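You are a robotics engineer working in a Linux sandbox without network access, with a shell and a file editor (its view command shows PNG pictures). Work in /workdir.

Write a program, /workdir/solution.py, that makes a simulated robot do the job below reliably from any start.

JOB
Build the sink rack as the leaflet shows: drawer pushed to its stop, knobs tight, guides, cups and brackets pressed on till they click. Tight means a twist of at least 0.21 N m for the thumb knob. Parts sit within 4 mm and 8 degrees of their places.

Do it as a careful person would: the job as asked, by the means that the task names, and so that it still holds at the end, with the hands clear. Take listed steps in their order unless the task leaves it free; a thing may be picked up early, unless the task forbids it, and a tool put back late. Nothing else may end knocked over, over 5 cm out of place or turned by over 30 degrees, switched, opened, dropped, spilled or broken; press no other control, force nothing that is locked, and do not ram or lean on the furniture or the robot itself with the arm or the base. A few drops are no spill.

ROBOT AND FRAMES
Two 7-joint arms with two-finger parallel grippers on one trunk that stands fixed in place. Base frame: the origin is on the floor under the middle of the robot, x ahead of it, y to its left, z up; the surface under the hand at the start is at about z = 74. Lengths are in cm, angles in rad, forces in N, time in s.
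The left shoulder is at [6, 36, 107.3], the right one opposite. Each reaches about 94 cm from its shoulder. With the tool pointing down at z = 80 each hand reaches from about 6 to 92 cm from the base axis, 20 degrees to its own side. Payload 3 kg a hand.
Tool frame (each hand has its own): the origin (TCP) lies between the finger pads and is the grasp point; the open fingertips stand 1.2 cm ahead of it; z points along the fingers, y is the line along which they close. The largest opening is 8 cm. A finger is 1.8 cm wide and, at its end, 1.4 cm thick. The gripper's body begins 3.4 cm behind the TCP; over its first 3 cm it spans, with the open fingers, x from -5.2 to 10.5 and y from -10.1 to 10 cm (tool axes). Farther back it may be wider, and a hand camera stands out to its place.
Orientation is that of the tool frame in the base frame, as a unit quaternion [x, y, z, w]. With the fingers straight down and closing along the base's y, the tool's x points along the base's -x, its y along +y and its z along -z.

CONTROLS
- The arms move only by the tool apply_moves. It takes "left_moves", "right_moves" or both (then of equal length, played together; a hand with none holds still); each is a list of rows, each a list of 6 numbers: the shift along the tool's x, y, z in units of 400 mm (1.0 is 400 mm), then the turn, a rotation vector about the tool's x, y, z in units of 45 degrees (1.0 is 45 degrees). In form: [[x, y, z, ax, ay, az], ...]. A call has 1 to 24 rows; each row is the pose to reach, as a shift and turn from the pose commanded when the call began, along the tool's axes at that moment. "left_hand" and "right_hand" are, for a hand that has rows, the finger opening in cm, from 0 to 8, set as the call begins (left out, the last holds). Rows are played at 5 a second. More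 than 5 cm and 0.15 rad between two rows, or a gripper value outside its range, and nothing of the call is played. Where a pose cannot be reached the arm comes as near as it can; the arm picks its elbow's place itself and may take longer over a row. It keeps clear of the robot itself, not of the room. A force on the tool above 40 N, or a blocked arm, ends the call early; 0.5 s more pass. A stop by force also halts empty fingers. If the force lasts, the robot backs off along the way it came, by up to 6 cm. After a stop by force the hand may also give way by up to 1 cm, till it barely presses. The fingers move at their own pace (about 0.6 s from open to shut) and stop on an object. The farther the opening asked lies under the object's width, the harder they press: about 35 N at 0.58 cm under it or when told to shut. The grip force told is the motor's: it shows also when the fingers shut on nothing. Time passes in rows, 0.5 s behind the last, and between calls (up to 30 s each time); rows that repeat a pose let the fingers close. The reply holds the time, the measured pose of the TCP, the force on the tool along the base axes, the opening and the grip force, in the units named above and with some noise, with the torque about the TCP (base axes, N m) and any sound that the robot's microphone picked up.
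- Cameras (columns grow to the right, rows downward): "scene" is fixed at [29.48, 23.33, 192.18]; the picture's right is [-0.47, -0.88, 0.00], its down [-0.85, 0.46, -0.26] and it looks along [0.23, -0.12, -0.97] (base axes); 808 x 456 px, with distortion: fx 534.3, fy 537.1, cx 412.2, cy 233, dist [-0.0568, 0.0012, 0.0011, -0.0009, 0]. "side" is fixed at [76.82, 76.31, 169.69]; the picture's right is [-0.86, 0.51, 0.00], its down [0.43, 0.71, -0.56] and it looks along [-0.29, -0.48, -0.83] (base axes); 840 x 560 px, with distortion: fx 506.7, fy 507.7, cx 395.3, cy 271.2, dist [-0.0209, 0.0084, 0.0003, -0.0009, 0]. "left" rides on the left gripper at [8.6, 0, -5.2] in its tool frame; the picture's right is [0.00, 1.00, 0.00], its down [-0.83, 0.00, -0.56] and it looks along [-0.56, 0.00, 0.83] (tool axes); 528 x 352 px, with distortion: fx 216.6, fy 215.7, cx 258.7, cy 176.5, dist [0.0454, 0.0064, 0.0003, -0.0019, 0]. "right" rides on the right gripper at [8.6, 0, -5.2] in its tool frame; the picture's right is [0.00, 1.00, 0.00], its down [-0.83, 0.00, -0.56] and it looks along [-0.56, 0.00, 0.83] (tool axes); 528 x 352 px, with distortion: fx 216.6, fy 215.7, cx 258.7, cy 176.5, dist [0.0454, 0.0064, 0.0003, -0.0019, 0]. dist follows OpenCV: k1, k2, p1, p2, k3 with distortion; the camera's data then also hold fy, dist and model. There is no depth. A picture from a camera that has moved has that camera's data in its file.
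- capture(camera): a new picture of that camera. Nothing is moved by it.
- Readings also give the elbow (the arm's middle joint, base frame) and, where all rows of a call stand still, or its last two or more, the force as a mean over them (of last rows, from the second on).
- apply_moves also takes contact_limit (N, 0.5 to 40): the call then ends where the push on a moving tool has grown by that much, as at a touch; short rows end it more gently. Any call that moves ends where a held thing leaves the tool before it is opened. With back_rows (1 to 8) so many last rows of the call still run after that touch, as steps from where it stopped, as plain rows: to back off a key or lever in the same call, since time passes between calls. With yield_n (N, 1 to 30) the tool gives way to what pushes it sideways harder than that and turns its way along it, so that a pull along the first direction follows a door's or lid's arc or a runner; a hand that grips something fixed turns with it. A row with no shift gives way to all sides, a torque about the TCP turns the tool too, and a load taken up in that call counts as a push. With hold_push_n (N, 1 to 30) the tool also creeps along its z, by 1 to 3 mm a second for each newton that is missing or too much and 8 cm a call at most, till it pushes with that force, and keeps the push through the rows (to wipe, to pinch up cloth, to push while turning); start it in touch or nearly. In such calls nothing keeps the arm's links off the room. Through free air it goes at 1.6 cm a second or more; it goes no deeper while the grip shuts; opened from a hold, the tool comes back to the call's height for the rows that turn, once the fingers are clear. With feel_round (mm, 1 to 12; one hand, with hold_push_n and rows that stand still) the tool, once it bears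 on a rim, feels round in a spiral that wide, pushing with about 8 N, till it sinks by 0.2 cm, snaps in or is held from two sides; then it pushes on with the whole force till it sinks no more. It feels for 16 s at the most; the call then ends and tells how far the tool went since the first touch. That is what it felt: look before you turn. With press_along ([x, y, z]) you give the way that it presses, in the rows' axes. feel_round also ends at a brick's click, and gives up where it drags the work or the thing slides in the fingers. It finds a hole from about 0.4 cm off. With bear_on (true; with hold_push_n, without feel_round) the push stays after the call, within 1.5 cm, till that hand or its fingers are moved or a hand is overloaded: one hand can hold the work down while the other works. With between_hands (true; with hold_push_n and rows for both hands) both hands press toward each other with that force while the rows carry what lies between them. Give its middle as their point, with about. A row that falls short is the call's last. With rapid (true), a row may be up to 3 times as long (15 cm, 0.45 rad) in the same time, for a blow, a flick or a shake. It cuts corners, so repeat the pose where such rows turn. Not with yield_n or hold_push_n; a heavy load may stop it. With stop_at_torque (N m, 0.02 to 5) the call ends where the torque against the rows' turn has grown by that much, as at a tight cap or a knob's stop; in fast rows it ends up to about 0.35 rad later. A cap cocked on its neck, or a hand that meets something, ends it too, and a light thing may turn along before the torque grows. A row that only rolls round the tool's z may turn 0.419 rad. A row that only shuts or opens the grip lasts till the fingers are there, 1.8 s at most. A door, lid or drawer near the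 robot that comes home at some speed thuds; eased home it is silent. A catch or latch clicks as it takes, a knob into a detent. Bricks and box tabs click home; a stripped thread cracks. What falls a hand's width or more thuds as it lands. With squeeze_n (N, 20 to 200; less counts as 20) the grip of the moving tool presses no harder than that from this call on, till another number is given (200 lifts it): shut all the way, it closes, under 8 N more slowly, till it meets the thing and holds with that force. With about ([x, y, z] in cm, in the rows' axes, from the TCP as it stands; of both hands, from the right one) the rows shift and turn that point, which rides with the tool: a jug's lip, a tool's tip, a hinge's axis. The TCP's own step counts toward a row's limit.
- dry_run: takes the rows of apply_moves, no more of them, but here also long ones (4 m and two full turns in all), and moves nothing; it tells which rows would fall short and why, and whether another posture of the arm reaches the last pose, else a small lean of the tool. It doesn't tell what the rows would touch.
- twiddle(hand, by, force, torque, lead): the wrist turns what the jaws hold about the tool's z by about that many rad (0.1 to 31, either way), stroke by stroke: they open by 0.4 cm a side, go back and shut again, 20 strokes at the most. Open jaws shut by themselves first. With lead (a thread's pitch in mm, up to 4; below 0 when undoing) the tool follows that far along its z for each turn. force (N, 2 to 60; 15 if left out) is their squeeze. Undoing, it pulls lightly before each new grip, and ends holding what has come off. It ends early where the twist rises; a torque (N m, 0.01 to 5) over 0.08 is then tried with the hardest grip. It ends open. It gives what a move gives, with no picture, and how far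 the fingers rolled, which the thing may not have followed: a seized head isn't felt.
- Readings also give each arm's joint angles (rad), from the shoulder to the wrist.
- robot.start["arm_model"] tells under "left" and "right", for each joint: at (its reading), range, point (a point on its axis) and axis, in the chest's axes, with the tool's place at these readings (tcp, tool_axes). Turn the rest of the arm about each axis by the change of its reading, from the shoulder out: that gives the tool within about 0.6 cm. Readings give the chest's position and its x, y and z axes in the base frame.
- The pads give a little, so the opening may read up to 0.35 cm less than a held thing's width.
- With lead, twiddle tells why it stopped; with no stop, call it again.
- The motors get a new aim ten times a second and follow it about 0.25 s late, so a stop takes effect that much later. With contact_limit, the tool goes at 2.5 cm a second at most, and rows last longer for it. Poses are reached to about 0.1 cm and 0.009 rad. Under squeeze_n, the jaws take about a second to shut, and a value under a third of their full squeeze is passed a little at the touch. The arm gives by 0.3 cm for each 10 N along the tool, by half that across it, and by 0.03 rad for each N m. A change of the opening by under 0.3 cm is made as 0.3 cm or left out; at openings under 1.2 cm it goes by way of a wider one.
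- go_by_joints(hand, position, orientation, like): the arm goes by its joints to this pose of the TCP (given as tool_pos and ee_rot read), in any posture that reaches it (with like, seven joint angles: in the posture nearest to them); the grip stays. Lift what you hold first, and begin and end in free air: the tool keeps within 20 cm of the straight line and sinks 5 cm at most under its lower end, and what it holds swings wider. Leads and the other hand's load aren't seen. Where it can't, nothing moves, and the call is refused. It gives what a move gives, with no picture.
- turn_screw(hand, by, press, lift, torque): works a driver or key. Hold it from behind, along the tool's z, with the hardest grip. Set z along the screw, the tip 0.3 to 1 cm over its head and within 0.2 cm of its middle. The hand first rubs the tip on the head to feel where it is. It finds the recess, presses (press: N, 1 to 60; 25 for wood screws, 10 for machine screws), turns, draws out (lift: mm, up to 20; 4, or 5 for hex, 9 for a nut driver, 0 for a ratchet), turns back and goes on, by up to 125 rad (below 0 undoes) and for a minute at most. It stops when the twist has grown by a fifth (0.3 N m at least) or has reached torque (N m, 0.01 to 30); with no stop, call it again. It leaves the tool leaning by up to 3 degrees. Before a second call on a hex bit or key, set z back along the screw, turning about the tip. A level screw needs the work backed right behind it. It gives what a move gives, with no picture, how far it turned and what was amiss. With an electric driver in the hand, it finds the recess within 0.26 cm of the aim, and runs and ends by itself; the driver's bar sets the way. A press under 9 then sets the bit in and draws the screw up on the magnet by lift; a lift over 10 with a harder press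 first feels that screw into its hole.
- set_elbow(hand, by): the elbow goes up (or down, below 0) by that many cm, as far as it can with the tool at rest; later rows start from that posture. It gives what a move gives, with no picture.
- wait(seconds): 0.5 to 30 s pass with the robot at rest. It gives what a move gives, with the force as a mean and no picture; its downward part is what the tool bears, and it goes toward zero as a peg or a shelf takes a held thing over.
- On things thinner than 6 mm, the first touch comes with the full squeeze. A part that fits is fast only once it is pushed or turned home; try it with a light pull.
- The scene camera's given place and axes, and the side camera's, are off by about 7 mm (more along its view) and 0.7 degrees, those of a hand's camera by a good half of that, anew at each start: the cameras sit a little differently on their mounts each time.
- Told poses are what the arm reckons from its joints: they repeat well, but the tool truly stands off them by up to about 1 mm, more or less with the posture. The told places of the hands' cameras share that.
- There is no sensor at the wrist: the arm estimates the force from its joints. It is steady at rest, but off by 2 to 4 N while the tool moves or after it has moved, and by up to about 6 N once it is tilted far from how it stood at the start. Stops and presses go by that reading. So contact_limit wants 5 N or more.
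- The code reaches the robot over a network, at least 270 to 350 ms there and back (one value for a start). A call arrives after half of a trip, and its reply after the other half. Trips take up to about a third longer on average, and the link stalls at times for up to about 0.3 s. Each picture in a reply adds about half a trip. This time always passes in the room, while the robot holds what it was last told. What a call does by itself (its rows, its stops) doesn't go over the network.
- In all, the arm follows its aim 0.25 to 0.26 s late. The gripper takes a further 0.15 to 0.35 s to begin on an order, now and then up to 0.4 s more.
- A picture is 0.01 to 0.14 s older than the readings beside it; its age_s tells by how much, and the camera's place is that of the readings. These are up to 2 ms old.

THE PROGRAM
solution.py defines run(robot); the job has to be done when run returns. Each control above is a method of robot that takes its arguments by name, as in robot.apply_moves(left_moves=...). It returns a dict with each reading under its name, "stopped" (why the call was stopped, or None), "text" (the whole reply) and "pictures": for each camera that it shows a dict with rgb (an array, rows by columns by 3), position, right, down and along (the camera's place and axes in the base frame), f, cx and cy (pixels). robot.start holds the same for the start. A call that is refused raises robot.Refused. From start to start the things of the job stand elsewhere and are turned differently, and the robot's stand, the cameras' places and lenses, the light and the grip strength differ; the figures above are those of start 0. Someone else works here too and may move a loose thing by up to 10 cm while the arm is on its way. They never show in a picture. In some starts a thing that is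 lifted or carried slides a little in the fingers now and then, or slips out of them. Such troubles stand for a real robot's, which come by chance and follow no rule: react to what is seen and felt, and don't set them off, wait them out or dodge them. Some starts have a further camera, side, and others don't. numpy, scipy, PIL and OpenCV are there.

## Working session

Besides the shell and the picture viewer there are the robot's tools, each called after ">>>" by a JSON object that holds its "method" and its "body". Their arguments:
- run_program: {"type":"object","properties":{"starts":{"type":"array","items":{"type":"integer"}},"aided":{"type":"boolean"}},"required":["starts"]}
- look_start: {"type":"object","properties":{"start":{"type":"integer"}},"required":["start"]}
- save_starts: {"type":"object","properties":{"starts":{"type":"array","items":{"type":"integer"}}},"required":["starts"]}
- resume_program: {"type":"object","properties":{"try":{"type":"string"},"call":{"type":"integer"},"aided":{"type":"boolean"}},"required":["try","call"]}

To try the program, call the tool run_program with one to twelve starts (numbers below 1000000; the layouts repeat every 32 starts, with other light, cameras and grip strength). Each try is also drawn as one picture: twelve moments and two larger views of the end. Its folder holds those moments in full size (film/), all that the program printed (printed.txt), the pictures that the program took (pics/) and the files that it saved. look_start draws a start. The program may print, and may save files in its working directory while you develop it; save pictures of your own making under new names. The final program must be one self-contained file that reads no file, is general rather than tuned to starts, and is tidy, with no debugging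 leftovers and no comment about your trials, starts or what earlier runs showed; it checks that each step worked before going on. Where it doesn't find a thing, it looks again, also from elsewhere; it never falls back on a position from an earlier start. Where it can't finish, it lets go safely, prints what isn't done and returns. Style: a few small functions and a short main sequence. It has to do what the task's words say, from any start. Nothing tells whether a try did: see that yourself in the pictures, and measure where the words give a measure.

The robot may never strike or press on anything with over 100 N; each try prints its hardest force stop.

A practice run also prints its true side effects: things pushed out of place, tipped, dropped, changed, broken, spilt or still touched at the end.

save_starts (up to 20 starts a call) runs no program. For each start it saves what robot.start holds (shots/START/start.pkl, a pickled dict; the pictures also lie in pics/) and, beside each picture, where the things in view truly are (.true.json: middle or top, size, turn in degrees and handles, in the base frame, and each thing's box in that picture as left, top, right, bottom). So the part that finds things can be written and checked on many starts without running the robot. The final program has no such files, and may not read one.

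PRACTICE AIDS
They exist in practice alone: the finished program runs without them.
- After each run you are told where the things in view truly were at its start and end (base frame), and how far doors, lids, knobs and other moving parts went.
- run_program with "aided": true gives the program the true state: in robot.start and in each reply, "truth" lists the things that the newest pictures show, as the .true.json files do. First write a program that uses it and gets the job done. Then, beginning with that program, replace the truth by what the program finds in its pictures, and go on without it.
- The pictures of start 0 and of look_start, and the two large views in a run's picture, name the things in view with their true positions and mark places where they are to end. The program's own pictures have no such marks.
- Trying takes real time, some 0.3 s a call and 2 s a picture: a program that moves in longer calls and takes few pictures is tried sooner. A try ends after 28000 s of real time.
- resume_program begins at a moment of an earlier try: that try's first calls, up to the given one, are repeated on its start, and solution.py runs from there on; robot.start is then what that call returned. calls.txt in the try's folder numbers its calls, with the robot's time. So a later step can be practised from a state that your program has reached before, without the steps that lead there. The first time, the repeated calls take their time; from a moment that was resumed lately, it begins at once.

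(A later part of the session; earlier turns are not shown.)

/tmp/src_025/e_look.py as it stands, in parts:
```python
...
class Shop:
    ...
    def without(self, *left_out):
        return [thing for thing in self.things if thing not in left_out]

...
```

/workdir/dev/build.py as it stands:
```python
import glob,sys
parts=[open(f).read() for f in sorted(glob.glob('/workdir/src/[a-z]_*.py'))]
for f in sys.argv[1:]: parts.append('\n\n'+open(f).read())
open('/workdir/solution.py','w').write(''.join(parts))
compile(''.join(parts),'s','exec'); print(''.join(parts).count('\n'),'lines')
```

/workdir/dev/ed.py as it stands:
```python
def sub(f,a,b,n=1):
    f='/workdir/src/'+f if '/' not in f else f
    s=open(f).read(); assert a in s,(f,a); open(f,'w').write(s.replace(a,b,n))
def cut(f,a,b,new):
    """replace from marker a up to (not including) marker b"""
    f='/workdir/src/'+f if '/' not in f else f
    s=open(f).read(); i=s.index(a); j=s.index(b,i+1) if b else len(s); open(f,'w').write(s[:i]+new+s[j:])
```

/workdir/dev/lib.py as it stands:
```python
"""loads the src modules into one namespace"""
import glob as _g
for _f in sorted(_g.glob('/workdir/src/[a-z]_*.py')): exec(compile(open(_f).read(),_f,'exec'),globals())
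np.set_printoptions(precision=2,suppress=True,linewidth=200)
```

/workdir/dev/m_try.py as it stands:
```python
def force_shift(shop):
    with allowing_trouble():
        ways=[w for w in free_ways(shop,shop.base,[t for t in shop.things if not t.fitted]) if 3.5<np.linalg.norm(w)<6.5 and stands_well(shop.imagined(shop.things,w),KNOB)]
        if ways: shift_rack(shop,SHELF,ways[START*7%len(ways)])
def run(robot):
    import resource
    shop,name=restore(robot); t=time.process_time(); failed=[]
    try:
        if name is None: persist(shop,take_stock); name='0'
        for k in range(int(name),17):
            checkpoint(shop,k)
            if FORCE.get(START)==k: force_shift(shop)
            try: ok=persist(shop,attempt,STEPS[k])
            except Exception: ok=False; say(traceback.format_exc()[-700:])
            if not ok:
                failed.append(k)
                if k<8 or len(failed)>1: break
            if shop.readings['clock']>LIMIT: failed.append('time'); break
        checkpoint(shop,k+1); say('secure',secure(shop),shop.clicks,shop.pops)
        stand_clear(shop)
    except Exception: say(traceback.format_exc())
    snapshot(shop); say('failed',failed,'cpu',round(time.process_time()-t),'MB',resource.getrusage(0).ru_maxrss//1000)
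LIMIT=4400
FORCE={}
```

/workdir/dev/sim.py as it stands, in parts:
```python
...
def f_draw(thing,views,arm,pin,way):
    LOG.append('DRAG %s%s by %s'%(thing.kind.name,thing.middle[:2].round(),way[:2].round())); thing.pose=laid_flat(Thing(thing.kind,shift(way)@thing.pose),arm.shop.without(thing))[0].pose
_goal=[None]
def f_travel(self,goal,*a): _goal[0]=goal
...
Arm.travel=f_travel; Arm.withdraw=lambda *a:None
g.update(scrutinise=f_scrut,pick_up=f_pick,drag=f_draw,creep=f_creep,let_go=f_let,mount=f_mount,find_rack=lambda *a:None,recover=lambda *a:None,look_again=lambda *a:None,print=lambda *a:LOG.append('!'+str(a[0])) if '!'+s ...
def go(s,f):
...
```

```bash
cd /workdir; cat src/h_fit.py
```

```text
# ------------------------------------------------------------------ fitting the parts

@dataclass(eq=False)
class Step:
    """One part and its `place` on the base; `carrier` is what it sits on. It goes in by `depth`, has `caught` on something
    if it stops higher than that, is pressed with `force` and comes down `aside` (along its y) from its place."""
    kind: Kind
    carrier: Kind
    place: np.ndarray
    depth: float
    caught: float
    force: float
    aside: float = 0.0


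PLATE, UPPER = (shift(0, RACK_MIDDLE, PLATE_TOP + height) for height in (0, POST_LENGTH))
WALLS = raised(UPPER, SHELF_TOP)
STEPS = [Step(GUIDE, BASE, PLATE @ shift(u * GUIDE_SPAN, 0, 0), 0.8, 0.3, 28) for u in SIDES]
STEPS += [Step(DRAWER, BASE, PLATE @ shift(0, 1.14, 0), 2.0, 1.65, 4, -1.0)]
STEPS += [Step(POST, BASE, PLATE @ shift(u, v, 0), 2.6, 2.2, 12) for u, v in STUDS]
STEPS += [Step(SHELF, BASE, UPPER, 1.7, 1.0, 8)]
STEPS += [Step(KNOB, SHELF, UPPER @ shift(u, v, SHELF_FLOOR), 1.35, 0.92, 6) for u, v in STUDS]
STEPS += [Step(BRACKET, SHELF, WALLS @ shift(u * BRACKET_SPAN, -SHELF_WALL, 0) @ turn(Z, 180), 1.3, 0.95, 30, 0.5) for u in SIDES]
STEPS += [Step(CUP, SHELF, WALLS @ shift(u * CUP_SPAN, SHELF_WALL, 0), 1.3, 0.95, 30, 0.7) for u in SIDES]
STEPS += [Step(ROD, SHELF, WALLS @ shift(0, -SHELF_WALL - 2.75, -1.32), 1.5, 1.15, 6)]
SMALL, CLICKING, TIGHT = (KNOB, BRACKET, CUP, ROD), (GUIDE, BRACKET, CUP), 0.35
SIDELONG, RACK_TOP, ON_STUD = (40, 55, 68, 80), TABLE + 19, np.array([0.15, 0.15, 0.3, 0, 0, 0])


def place_of(shop, step):
    return shop.base.pose @ step.place


def finished(shop):
    """The finished rack, and the things that will still lie round it once the shelf is on."""
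    left = [thing for thing in shop.things if not thing.fitted and (thing.kind in SMALL or thing.kind not in COUNTS)]
    return left + [shop.base] + [Thing(step.kind, place_of(shop, step), True) for step in STEPS]


def make_room(shop, way=np.zeros(3)):
    """Sets aside the small parts that the rack would hem in, once it is shifted that way."""
    for thing in [thing for kind in SMALL for thing in shop.loose(kind) if within(30, shop.base.middle + way)(thing.middle)]:
        later = [other for other in finished(shop.imagined(shop.things, way)) if other is not thing]
        if best_pick(shop.arms, thing, later)[0] > EASY:
            with allowing_trouble():
                put_down(pick_up(shop, thing, free_up(shop, thing)), later)
            if shop.holder:
                put_down(shop.holder)


def stands_well(shop, kind):
    """Whether the rack stands so that the arms can get a part of that kind and, from the posts on, reach all its places."""
    farthest, parts = max(shop.reach(place_of(shop, step)[:3, 3]) for step in STEPS), shop.loose(kind)
    if farthest > FULL_REACH + (6 if kind in (GUIDE, DRAWER) else 1 - shop.setbacks / 3):
        return False
    return not parts or any(test(shop, thing) for test in (can_get, hindrance) for thing in parts)


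def shift_rack(shop, carrier, way):
    """Slides the rack along the table by its base or its shelf, with a grip that is in line with that way."""
    part = shop.all(carrier)[0]
    grips = [replace(grip, cost=grip.cost + abs(np.cross(carry(part.pose, grip.pose[:3, 3]) - part.middle, unit(way))[2]) / 2)
             for grip in carrier.grips]
    DEBUG and print('shift rack', carrier.name, way.round(1))
    arm = grasp_in_place(shop, part, grips)
    start, arm.load = arm.pose, None
    creep(arm, shift(way) @ start, 0.35, 20)
    DEBUG and print('  shifted', (arm.pose - start)[:3, 3].round(2), arm.reading('wrist_force'), arm.width, capture(arm).number)
    arm.play([shift(-0.25 * unit(way)) @ arm.pose])
    shop.move_rack(shift(*(arm.pose - start)[:2, 3], 0))
    arm.play([arm.pose] * 2, arm.grip.opening)
    arm.withdraw(6)
    find_rack(arm, carrier)


def place_rack(shop, step):
    """Shifts the rack if it stands badly for the step."""
    obstacles = [thing for thing in shop.things if not thing.fitted and (thing.kind not in SMALL or thing.kind is step.kind)]
    for way in () if stands_well(shop, step.kind) else free_ways(shop, shop.base, obstacles):
        if all(stands_well(shop.imagined(shop.things, way * part), step.kind) for part in (1, 0.6)):
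            make_room(shop, way)
            with allowing_trouble():
                shift_rack(shop, step.carrier, way)
            return


def find_rack(arm, carrier):
    """Looks for the rack round where it stood, by the newest of its big parts."""
    shop = arm.shop
    part = [thing for thing in shop.things if thing.fitted and thing.kind in FLOORS][-1]
    views = close_views(arm, part, 3, 3, slants=SIDELONG if arm.other.load else SLANTS)
    worth, pose = relocate(part, views, shop.without(part))
    DEBUG and print('find rack', len(views), round(worth, 2), pose is None or np.round(gap(pose, part.pose), 2))
    if worth > DOUBTFUL:
        shop.move_rack(pose @ inv(part.pose))
    if not see_rack(shop, carrier, views) and worth < SURE:
        raise Trouble('the rack is not to be seen where it stood')


def see_rack(shop, carrier, views):
    """Corrects the pose of the rack by what the views show of its base or its shelf. Tells whether they agree with it."""
    part = shop.all(carrier)[0]
    seen = Thing(carrier, part.pose)
    agreement = fit(seen, views, shop.without(part), np.array([0.3, 0.3, 0.08, 0.003, 0.003, 0.015])) if views else 0
    DEBUG and print('  rack', len(views), round(agreement, 2), (twist(inv(part.pose) @ seen.pose) * [1, 1, 1, 57, 57, 57]).round(2))
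    if agreement > 0.2:
        shop.move_rack(seen.pose @ inv(part.pose))
    return agreement > 0.24


def examine(arm, step, views):
    """Lets the other hand look at the load over the rack and corrects the hold; returns all the views."""
    load = Thing(step.kind, arm.pose @ arm.hold)
    views = views + close_views(arm.other, load, 1 + (step.kind in FLOORS or not views), 1, views, SIDELONG)
    change = see_load(arm, views) if views else 0
    arm.other.park()
    if change > 0.4 and np.isinf(place_costs(arm, place_of(arm.shop, step))).all():
        raise Trouble(f'the {step.kind.name} has slid in the fingers')
    return views


def line_up(arm, step, same, closely):
    """Brings the load over its place, looking on the way; returns the tool's pose when the load is home. The other hand
    looks too if asked to, if the load hides the rack from this one or if it seems to have slid."""
    def tool(height, aside):
        return place_of(shop, step) @ shift(0, aside, height) @ same @ inv(arm.hold)

    shop, part, hover = arm.shop, arm.shop.all(step.carrier)[0], max(step.depth + 4.5, 12 - step.place[2, 3])
    arm.travel(tool(hover, step.aside))
    views = [capture(arm)]
    in_sight = len(edge_samples(part, views[0], shop.without(part), 1)[0]) > 160
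    if closely or not in_sight or strayed(load_seen(arm, views), arm.pose @ arm.hold) > max(0.2, step.kind.shape.radius / 25):
        views = examine(arm, step, views if in_sight else [])
    if views and not see_rack(shop, step.carrier, views):
        find_rack(arm.other if step.kind in FLOORS else arm, step.carrier)
        arm.other.park()
        arm.travel(tool(hover, step.aside))
        views = [capture(arm)]
    arm.slide(tool(step.depth + 4, step.aside))
    creep(arm, tool(step.depth + 1.0, step.aside), 0.7, 10)
    if in_sight:
        see_rack(shop, step.carrier, views + [capture(arm)])
    creep(arm, tool(step.depth + 0.3, min(0, step.aside)), 0.7, 10)
    DEBUG and capture(arm)
    return tool(0, min(0, step.aside))


def sink(arm, home):
    """Lowers the load till it bears; returns how high over its place it is then."""
    creep(arm, raised(home, -0.2), 0.2, 7)
    DEBUG and print('  height', (arm.pose - home)[:3, 3].round(2))
    return (arm.pose - home)[2, 3]


def between_ribs(arm, home, along):
    """Tries a hook at some places along the wall and leaves it where it sinks deepest."""
    def tried(offset):
        goal = shift(along * offset) @ home
        arm.play(between(arm.pose, raised(arm.pose, 0.35), 0.2) + [raised(goal, 0.75)] * 2)
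        return sink(arm, goal) + 0.25 * abs(offset)

    heights, clicks = {0: (arm.pose - home)[2, 3]}, arm.shop.clicks
    for offset in (0.17, -0.17, 0.34, -0.34):
        if arm.shop.clicks == clicks and (len(heights) < 3 or heights[0] > min(heights.values()) - 1e-6 > heights[offset / 2] - 0.12):
            heights[offset] = tried(offset)
    if arm.shop.clicks == clicks:
        tried(min(heights, key=heights.get))


def lower(arm, step, home):
    """Lowers the load, feels for the way in where it catches, and presses it home. Tells whether it went in."""
    def height():
        return (arm.pose - home)[2, 3]

    def clicked():
        return step.kind in CLICKING and arm.shop.clicks > clicks

    clicks = arm.shop.clicks
    if sink(arm, home) > step.caught and not clicked():
        press(arm, max(10, step.force / 2), rows=4, feel_round=4)
        home = raised(arm.pose, -height())
    if clicked() or height() > step.caught or step.kind is KNOB:
        return clicked() or height() < step.caught
    if step.kind in (BRACKET, CUP):
        between_ribs(arm, home, place_of(arm.shop, step)[:3, 0])
    for force in (step.force / 2, step.force) if step.kind in CLICKING else (step.force,):
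        if not clicked():
            press(arm, force)
    DEBUG and print('  height', (arm.pose - home)[:3, 3].round(2))
    return clicked() or height() < (0.15 if step.kind in CLICKING else 0.35)


def seat(arm, step, same):
    """Puts the load into its place."""
    for closely in (step.kind is SHELF, True, True):
        if lower(arm, step, line_up(arm, step, same, closely)):
            DEBUG and capture(arm)
            return
        DEBUG and capture(arm)
        arm.slide(raised(arm.pose, step.depth + 1), 0.5)
    put_down(arm)
    raise Trouble(f'the {step.kind.name} does not go into its place')


def press_home(shop, thing):
    """Presses a part that is in its place down with the shut fingers."""
    grips = [replace(pin, cost=pin.cost + abs(aside)) for aside in (0, 0.7, -0.7) for pin in pins(thing, carry(thing.pose, aside * X))]
    cost, arm, pin = best_pick(shop.arms, thing, shop.things, grips=grips)
    DEBUG and print('press home', thing.kind.name, arm.side, round(cost, 1), pin.pose[:3, 3].round(1))
    if np.isfinite(cost):
        arm.travel(backed(thing.pose @ pin.pose, 6), 0)
        if bear_on(arm, thing.pose @ pin.pose):
            press(arm, 30)
        DEBUG and capture(arm)
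        arm.withdraw(6)


def secure(shop, newest=None):
    """Presses the parts that click, the newest first, till as many are heard to be home. Tells whether they are."""
    parts = [thing for thing in shop.things if thing.kind in CLICKING and (thing.fitted or thing is newest)]
    for thing in reversed(parts):
        if shop.clicks - shop.pops < len(parts):
            with allowing_trouble():
                press_home(shop, thing)
    return shop.clicks - shop.pops >= len(parts)


def push_in(shop, drawer, place):
    """Pushes the drawer to its stop, with the shut fingers against the inside of its back wall."""
    tip, room = np.array([0, 4.6, 4.2]), 0.75
    grips = [grip for lean in (0, 0.15, 0.3) for grip in pinch(tip, unit(lean * Y - Z), X, 0, cost=3 * lean, play=0, give=0.15)]
    cost, arm, grip = best_pick(shop.arms, drawer, shop.things, grips=grips)
    DEBUG and print('push in', arm.side, round(cost, 1), carry(inv(place), drawer.pose[:3, 3]).round(2))
    if np.isinf(cost):
        raise Trouble('no hand can push the drawer in')
    way = place[:3, 1]
    arm.travel(raised(drawer.pose @ grip.pose, 4), 0)
    if creep(arm, drawer.pose @ grip.pose):
        creep(arm, shift(way * (room + 0.3)) @ place @ grip.pose, 0.15, 8)
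        DEBUG and capture(arm)
        arm.slide(shift(-way * room) @ arm.pose, 0.4)
    arm.slide(raised(arm.pose, 6), 1.5)


def tighten(arm, step):
    """Screws down the knob that the hand holds on its stud. Tells whether it is tight."""
    shop, knob = arm.shop, arm.load
    knob.pose, knob.fitted, arm.load = place_of(shop, step), True, None
    shop.things.append(knob)
    for angle in (3.1, 10, 12, 12, 12, 12):
        reply = shop.call('twiddle', hand=arm.side, by=angle, force=20, torque=TIGHT, lead=0.3)
        DEBUG and print('  twiddle', brief(reply), arm.reading('ft_torque'), arm.reading('wrist_force'), arm.width, arm.joints.round(2))
        if reply['stopped']:
            break
        see_rack(shop, SHELF, [capture(arm)])
        DEBUG and print('  knob', carry(inv(knob.pose), arm.pose[:3, 3]).round(2))
        arm.slide(frame(carry(knob.pose, (0, 0, 2.7 + FINGERTIP)), -Z, arm.pose[:3, 1]), 0.4)
    return 'torque asked for' in (reply['stopped'] or '')


def knob_on_stud(shop, step):
    """The knob that is seen to stand on the stud of that step, or None."""
    place = place_of(shop, step)
    for knob in shop.all(KNOB):
        if gap(knob.pose, place)[0] < 1.1 and KNOB.angle(knob.pose, place) < 15:
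            knob.pose, knob.fitted = raised(place, 0.35), True
            worth = merit(knob, close_views(shop.handiest_arm(knob.middle), knob, 3), shop.without(knob), ON_STUD)
            DEBUG and print('on stud', round(worth, 2), carry(inv(place), knob.pose[:3, 3]).round(2))
            if worth > DOUBTFUL:
                return knob
            shop.forget(knob)
            raise Trouble('the knob has come off its stud')
    return None


def grasp_in_place(shop, thing, grips):
    """Closes a hand on a part of the rack by the best of the grips; returns the arm."""
    cost, arm, grip = best_pick(shop.arms, thing, shop.things, grips=grips)
    if np.isinf(cost):
        raise Trouble(f'no hand can get at the {thing.kind.name}')
    arm.travel(backed(thing.pose @ grip.pose, 6), WIDEST)
    clasp(arm, thing, grip)
    return arm


def sits_right(arm, step, thing, same):
    """Whether the pictures show the part in its place; corrects its pose."""
    shop, views = arm.shop, [capture(arm)]
    for count in (1, 2):
        views += close_views(arm, thing, count, had=views)
        see_rack(shop, step.carrier, views)
        home = Thing(step.kind, place_of(shop, step) @ same)
        thing.pose = home.pose
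        worth = merit(thing, views, shop.without(thing))
        distance, angle = np.linalg.norm(thing.middle - home.middle), step.kind.angle(thing.pose, home.pose)
        DEBUG and print('check', step.kind.name, round(worth, 2), shop.clicks, (twist(inv(home.pose) @ thing.pose) * [1, 1, 1, 57, 57, 57]).round(2), round(distance, 2), round(angle, 1))
        if worth > DOUBTFUL and distance < 0.35 and angle < 7:
            return True
    return False


def finish(arm, step, same, clicks):
    """Takes the hand off the part that it has seated and does what is left to do. Tells whether the part is then in:
    whether it has clicked, is tight or is seen in its place."""
    shop, thing = arm.shop, arm.load
    tight = tighten(arm, step) if step.kind is KNOB else let_go(arm)
    with allowing_trouble():
        arm.withdraw(6)
    latched = secure(shop, thing)
    if step.kind in CLICKING:
        DEBUG and sits_right(arm, step, thing, same)
        return latched or shop.clicks > clicks
    if step.kind is DRAWER:
        push_in(shop, thing, place_of(shop, step))
    DEBUG and tight and sits_right(arm, step, thing, same)
    return tight if step.kind is KNOB else sits_right(arm, step, thing, same)


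def mount(shop, step):
    """Fetches the part of that step and fits it. A knob that is already on its stud is only screwed on further."""
    clicks = shop.clicks
    if knob := step.kind is KNOB and not shop.holder and knob_on_stud(shop, step):
        arm, same = grasp_in_place(shop, knob, [grip for grip in KNOB.grips if grip.fits]), SAME
        shop.things.remove(knob)
    elif shop.loose(step.kind) or shop.holder:
        arm, same = fetch(shop, step.kind, place_of(shop, step))
        clicks = shop.clicks
        seat(arm, step, same)
    else:
        raise Trouble(f'a {step.kind.name} is nowhere to be seen')
    thing = arm.load
    if not finish(arm, step, same, clicks):
        raise Trouble(f'the {step.kind.name} does not sit right')
    thing.pose, thing.fitted = place_of(shop, step) @ same, True


# ------------------------------------------------------------------ the job

@contextlib.contextmanager
def allowing_trouble():
    try:
        yield
    except Trouble as trouble:
        print(trouble)


def recover(shop, step):
    """Finds the rack again after a setback, with the hands higher than it is, as it may have been pushed."""
    ground, shop.ground = shop.ground, np.maximum(shop.ground, RACK_TOP)
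    with allowing_trouble():
        find_rack(shop.holder.other if shop.holder else shop.handiest_arm(shop.base.middle), step.carrier)
    shop.ground = ground


def prepare(shop, step):
    """Clears the room round the rack, looks for parts that have gone astray and sees that the rack stands well."""
    if shop.setbacks in (4, 8):
        review(shop)
    if step.carrier is BASE:
        make_room(shop)
    for kind in filter(shop.missing, COUNTS):
        if kind in shop.last_seen or kind is step.kind and not shop.loose(kind):
            look_again(shop, kind)
    place_rack(shop, step)


def attempt(shop, step):
    """Tries the step once, from whatever state an earlier try has left. A load that has failed twice is taken afresh."""
    if shop.setbacks:
        recover(shop, step)
    if shop.holder and (shop.holder.load.kind is not step.kind or shop.setbacks % 2 == 0):
        put_down(shop.holder, finished(shop))
    if not shop.holder:
        prepare(shop, step)
    mount(shop, step)


def persist(shop, action, *arguments):
    """Does the action, trying again where something goes wrong. Tells whether it is done."""
    for shop.setbacks in range(11):
        with allowing_trouble():
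            action(shop, *arguments)
            return True
    return False


def stand_clear(shop):
    """Lays down what is still held and takes both hands away from the rack."""
    if shop.holder:
        with allowing_trouble():
            put_down(shop.holder)
    for arm in shop.arms:
        with allowing_trouble():
            arm.park()


def run(robot):
    shop, steps = Shop(robot), list(STEPS)
    if persist(shop, take_stock):
        while steps and persist(shop, attempt, steps[0]):
            steps.pop(0)
    undone = [step.kind.name for step in steps] + ([] if secure(shop) else ['a part that came off its catch'])
    stand_clear(shop)
    print('Not fitted: ' + ', '.join(undone) if undone else 'The rack is built.')
```

```bash
cd /workdir/dev; python - <<'E'
from ed import *
s=open('sim.py').read()
s=s.replace("arm.shop.without(thing))[0].pose\n_goal","arm.shop.without(thing))[0].pose; return []\n_goal")
s=s.replace("look_again=lambda *a:None,","look_again=lambda *a:None,review=lambda *a:None,")
open('sim.py','w').write(s)
E
grep -n "return \[\]" sim.py | head; (timeout 550 python sim.py 16 21 > /tmp/sim1.txt 2>&1 &) ; timeout 550 python sim.py 28 5 > /tmp/sim2.txt 2>&1; sleep 5; cat /tmp/sim1.txt /tmp/sim2.txt
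```

```text
4:def f_scrut(shop,thing): return []
11:    LOG.append('DRAG %s%s by %s'%(thing.kind.name,thing.middle[:2].round(),way[:2].round())); thing.pose=laid_flat(Thing(thing.kind,shift(way)@thing.pose),arm.shop.without(thing))[0].pose; return []
16 (34s) aside drawer[78 -14]>[57  5]; DRAG guide[89 -9] by [-1 -2]; guide[88 -11] w7.6 c9/14; DRAG guide[91 -20] by [-2  1]; guide[89 -20] w7.6 c11/14; SHIFT base [-6  2] c1
28 (25s) aside knob[57  3]>[75 51]; guide[72 -35] w7.6 c9/15; !there is no room to lay the cup down; aside cup[58 -9]>[57 -1]; SHIFT base [-4  1] c1; aside cup[57 -1]>[81 -23]; DRAG bracket[93 -45] by [-3 -3]; bracket[90 -48] w2.0 c1/16
5 (15s) aside cup[54 -13]>[83 47]; bracket[90 -29] w2.0 c2/16
```

```bash
cd /workdir; sleep 20; cat /tmp/sim1.txt; python dev/build.py dev/hooks.py dev/m_try.py
```

```text
16 (34s) aside drawer[78 -14]>[57  5]; DRAG guide[89 -9] by [-1 -2]; guide[88 -11] w7.6 c9/14; DRAG guide[91 -20] by [-2  1]; guide[89 -20] w7.6 c11/14; SHIFT base [-6  2] c1
21 (25s) aside knob[89 25]>[80 61]; DRAG cup[90 11] by [-3  5]; aside cup[87 16]>[57 13]; aside knob[60 22]>[64 -12]; aside bracket[62 -2]>[80 -14]; SHIFT base [-5  3] c1; knob[52 42] w2.8 c5/13
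2630 lines
```

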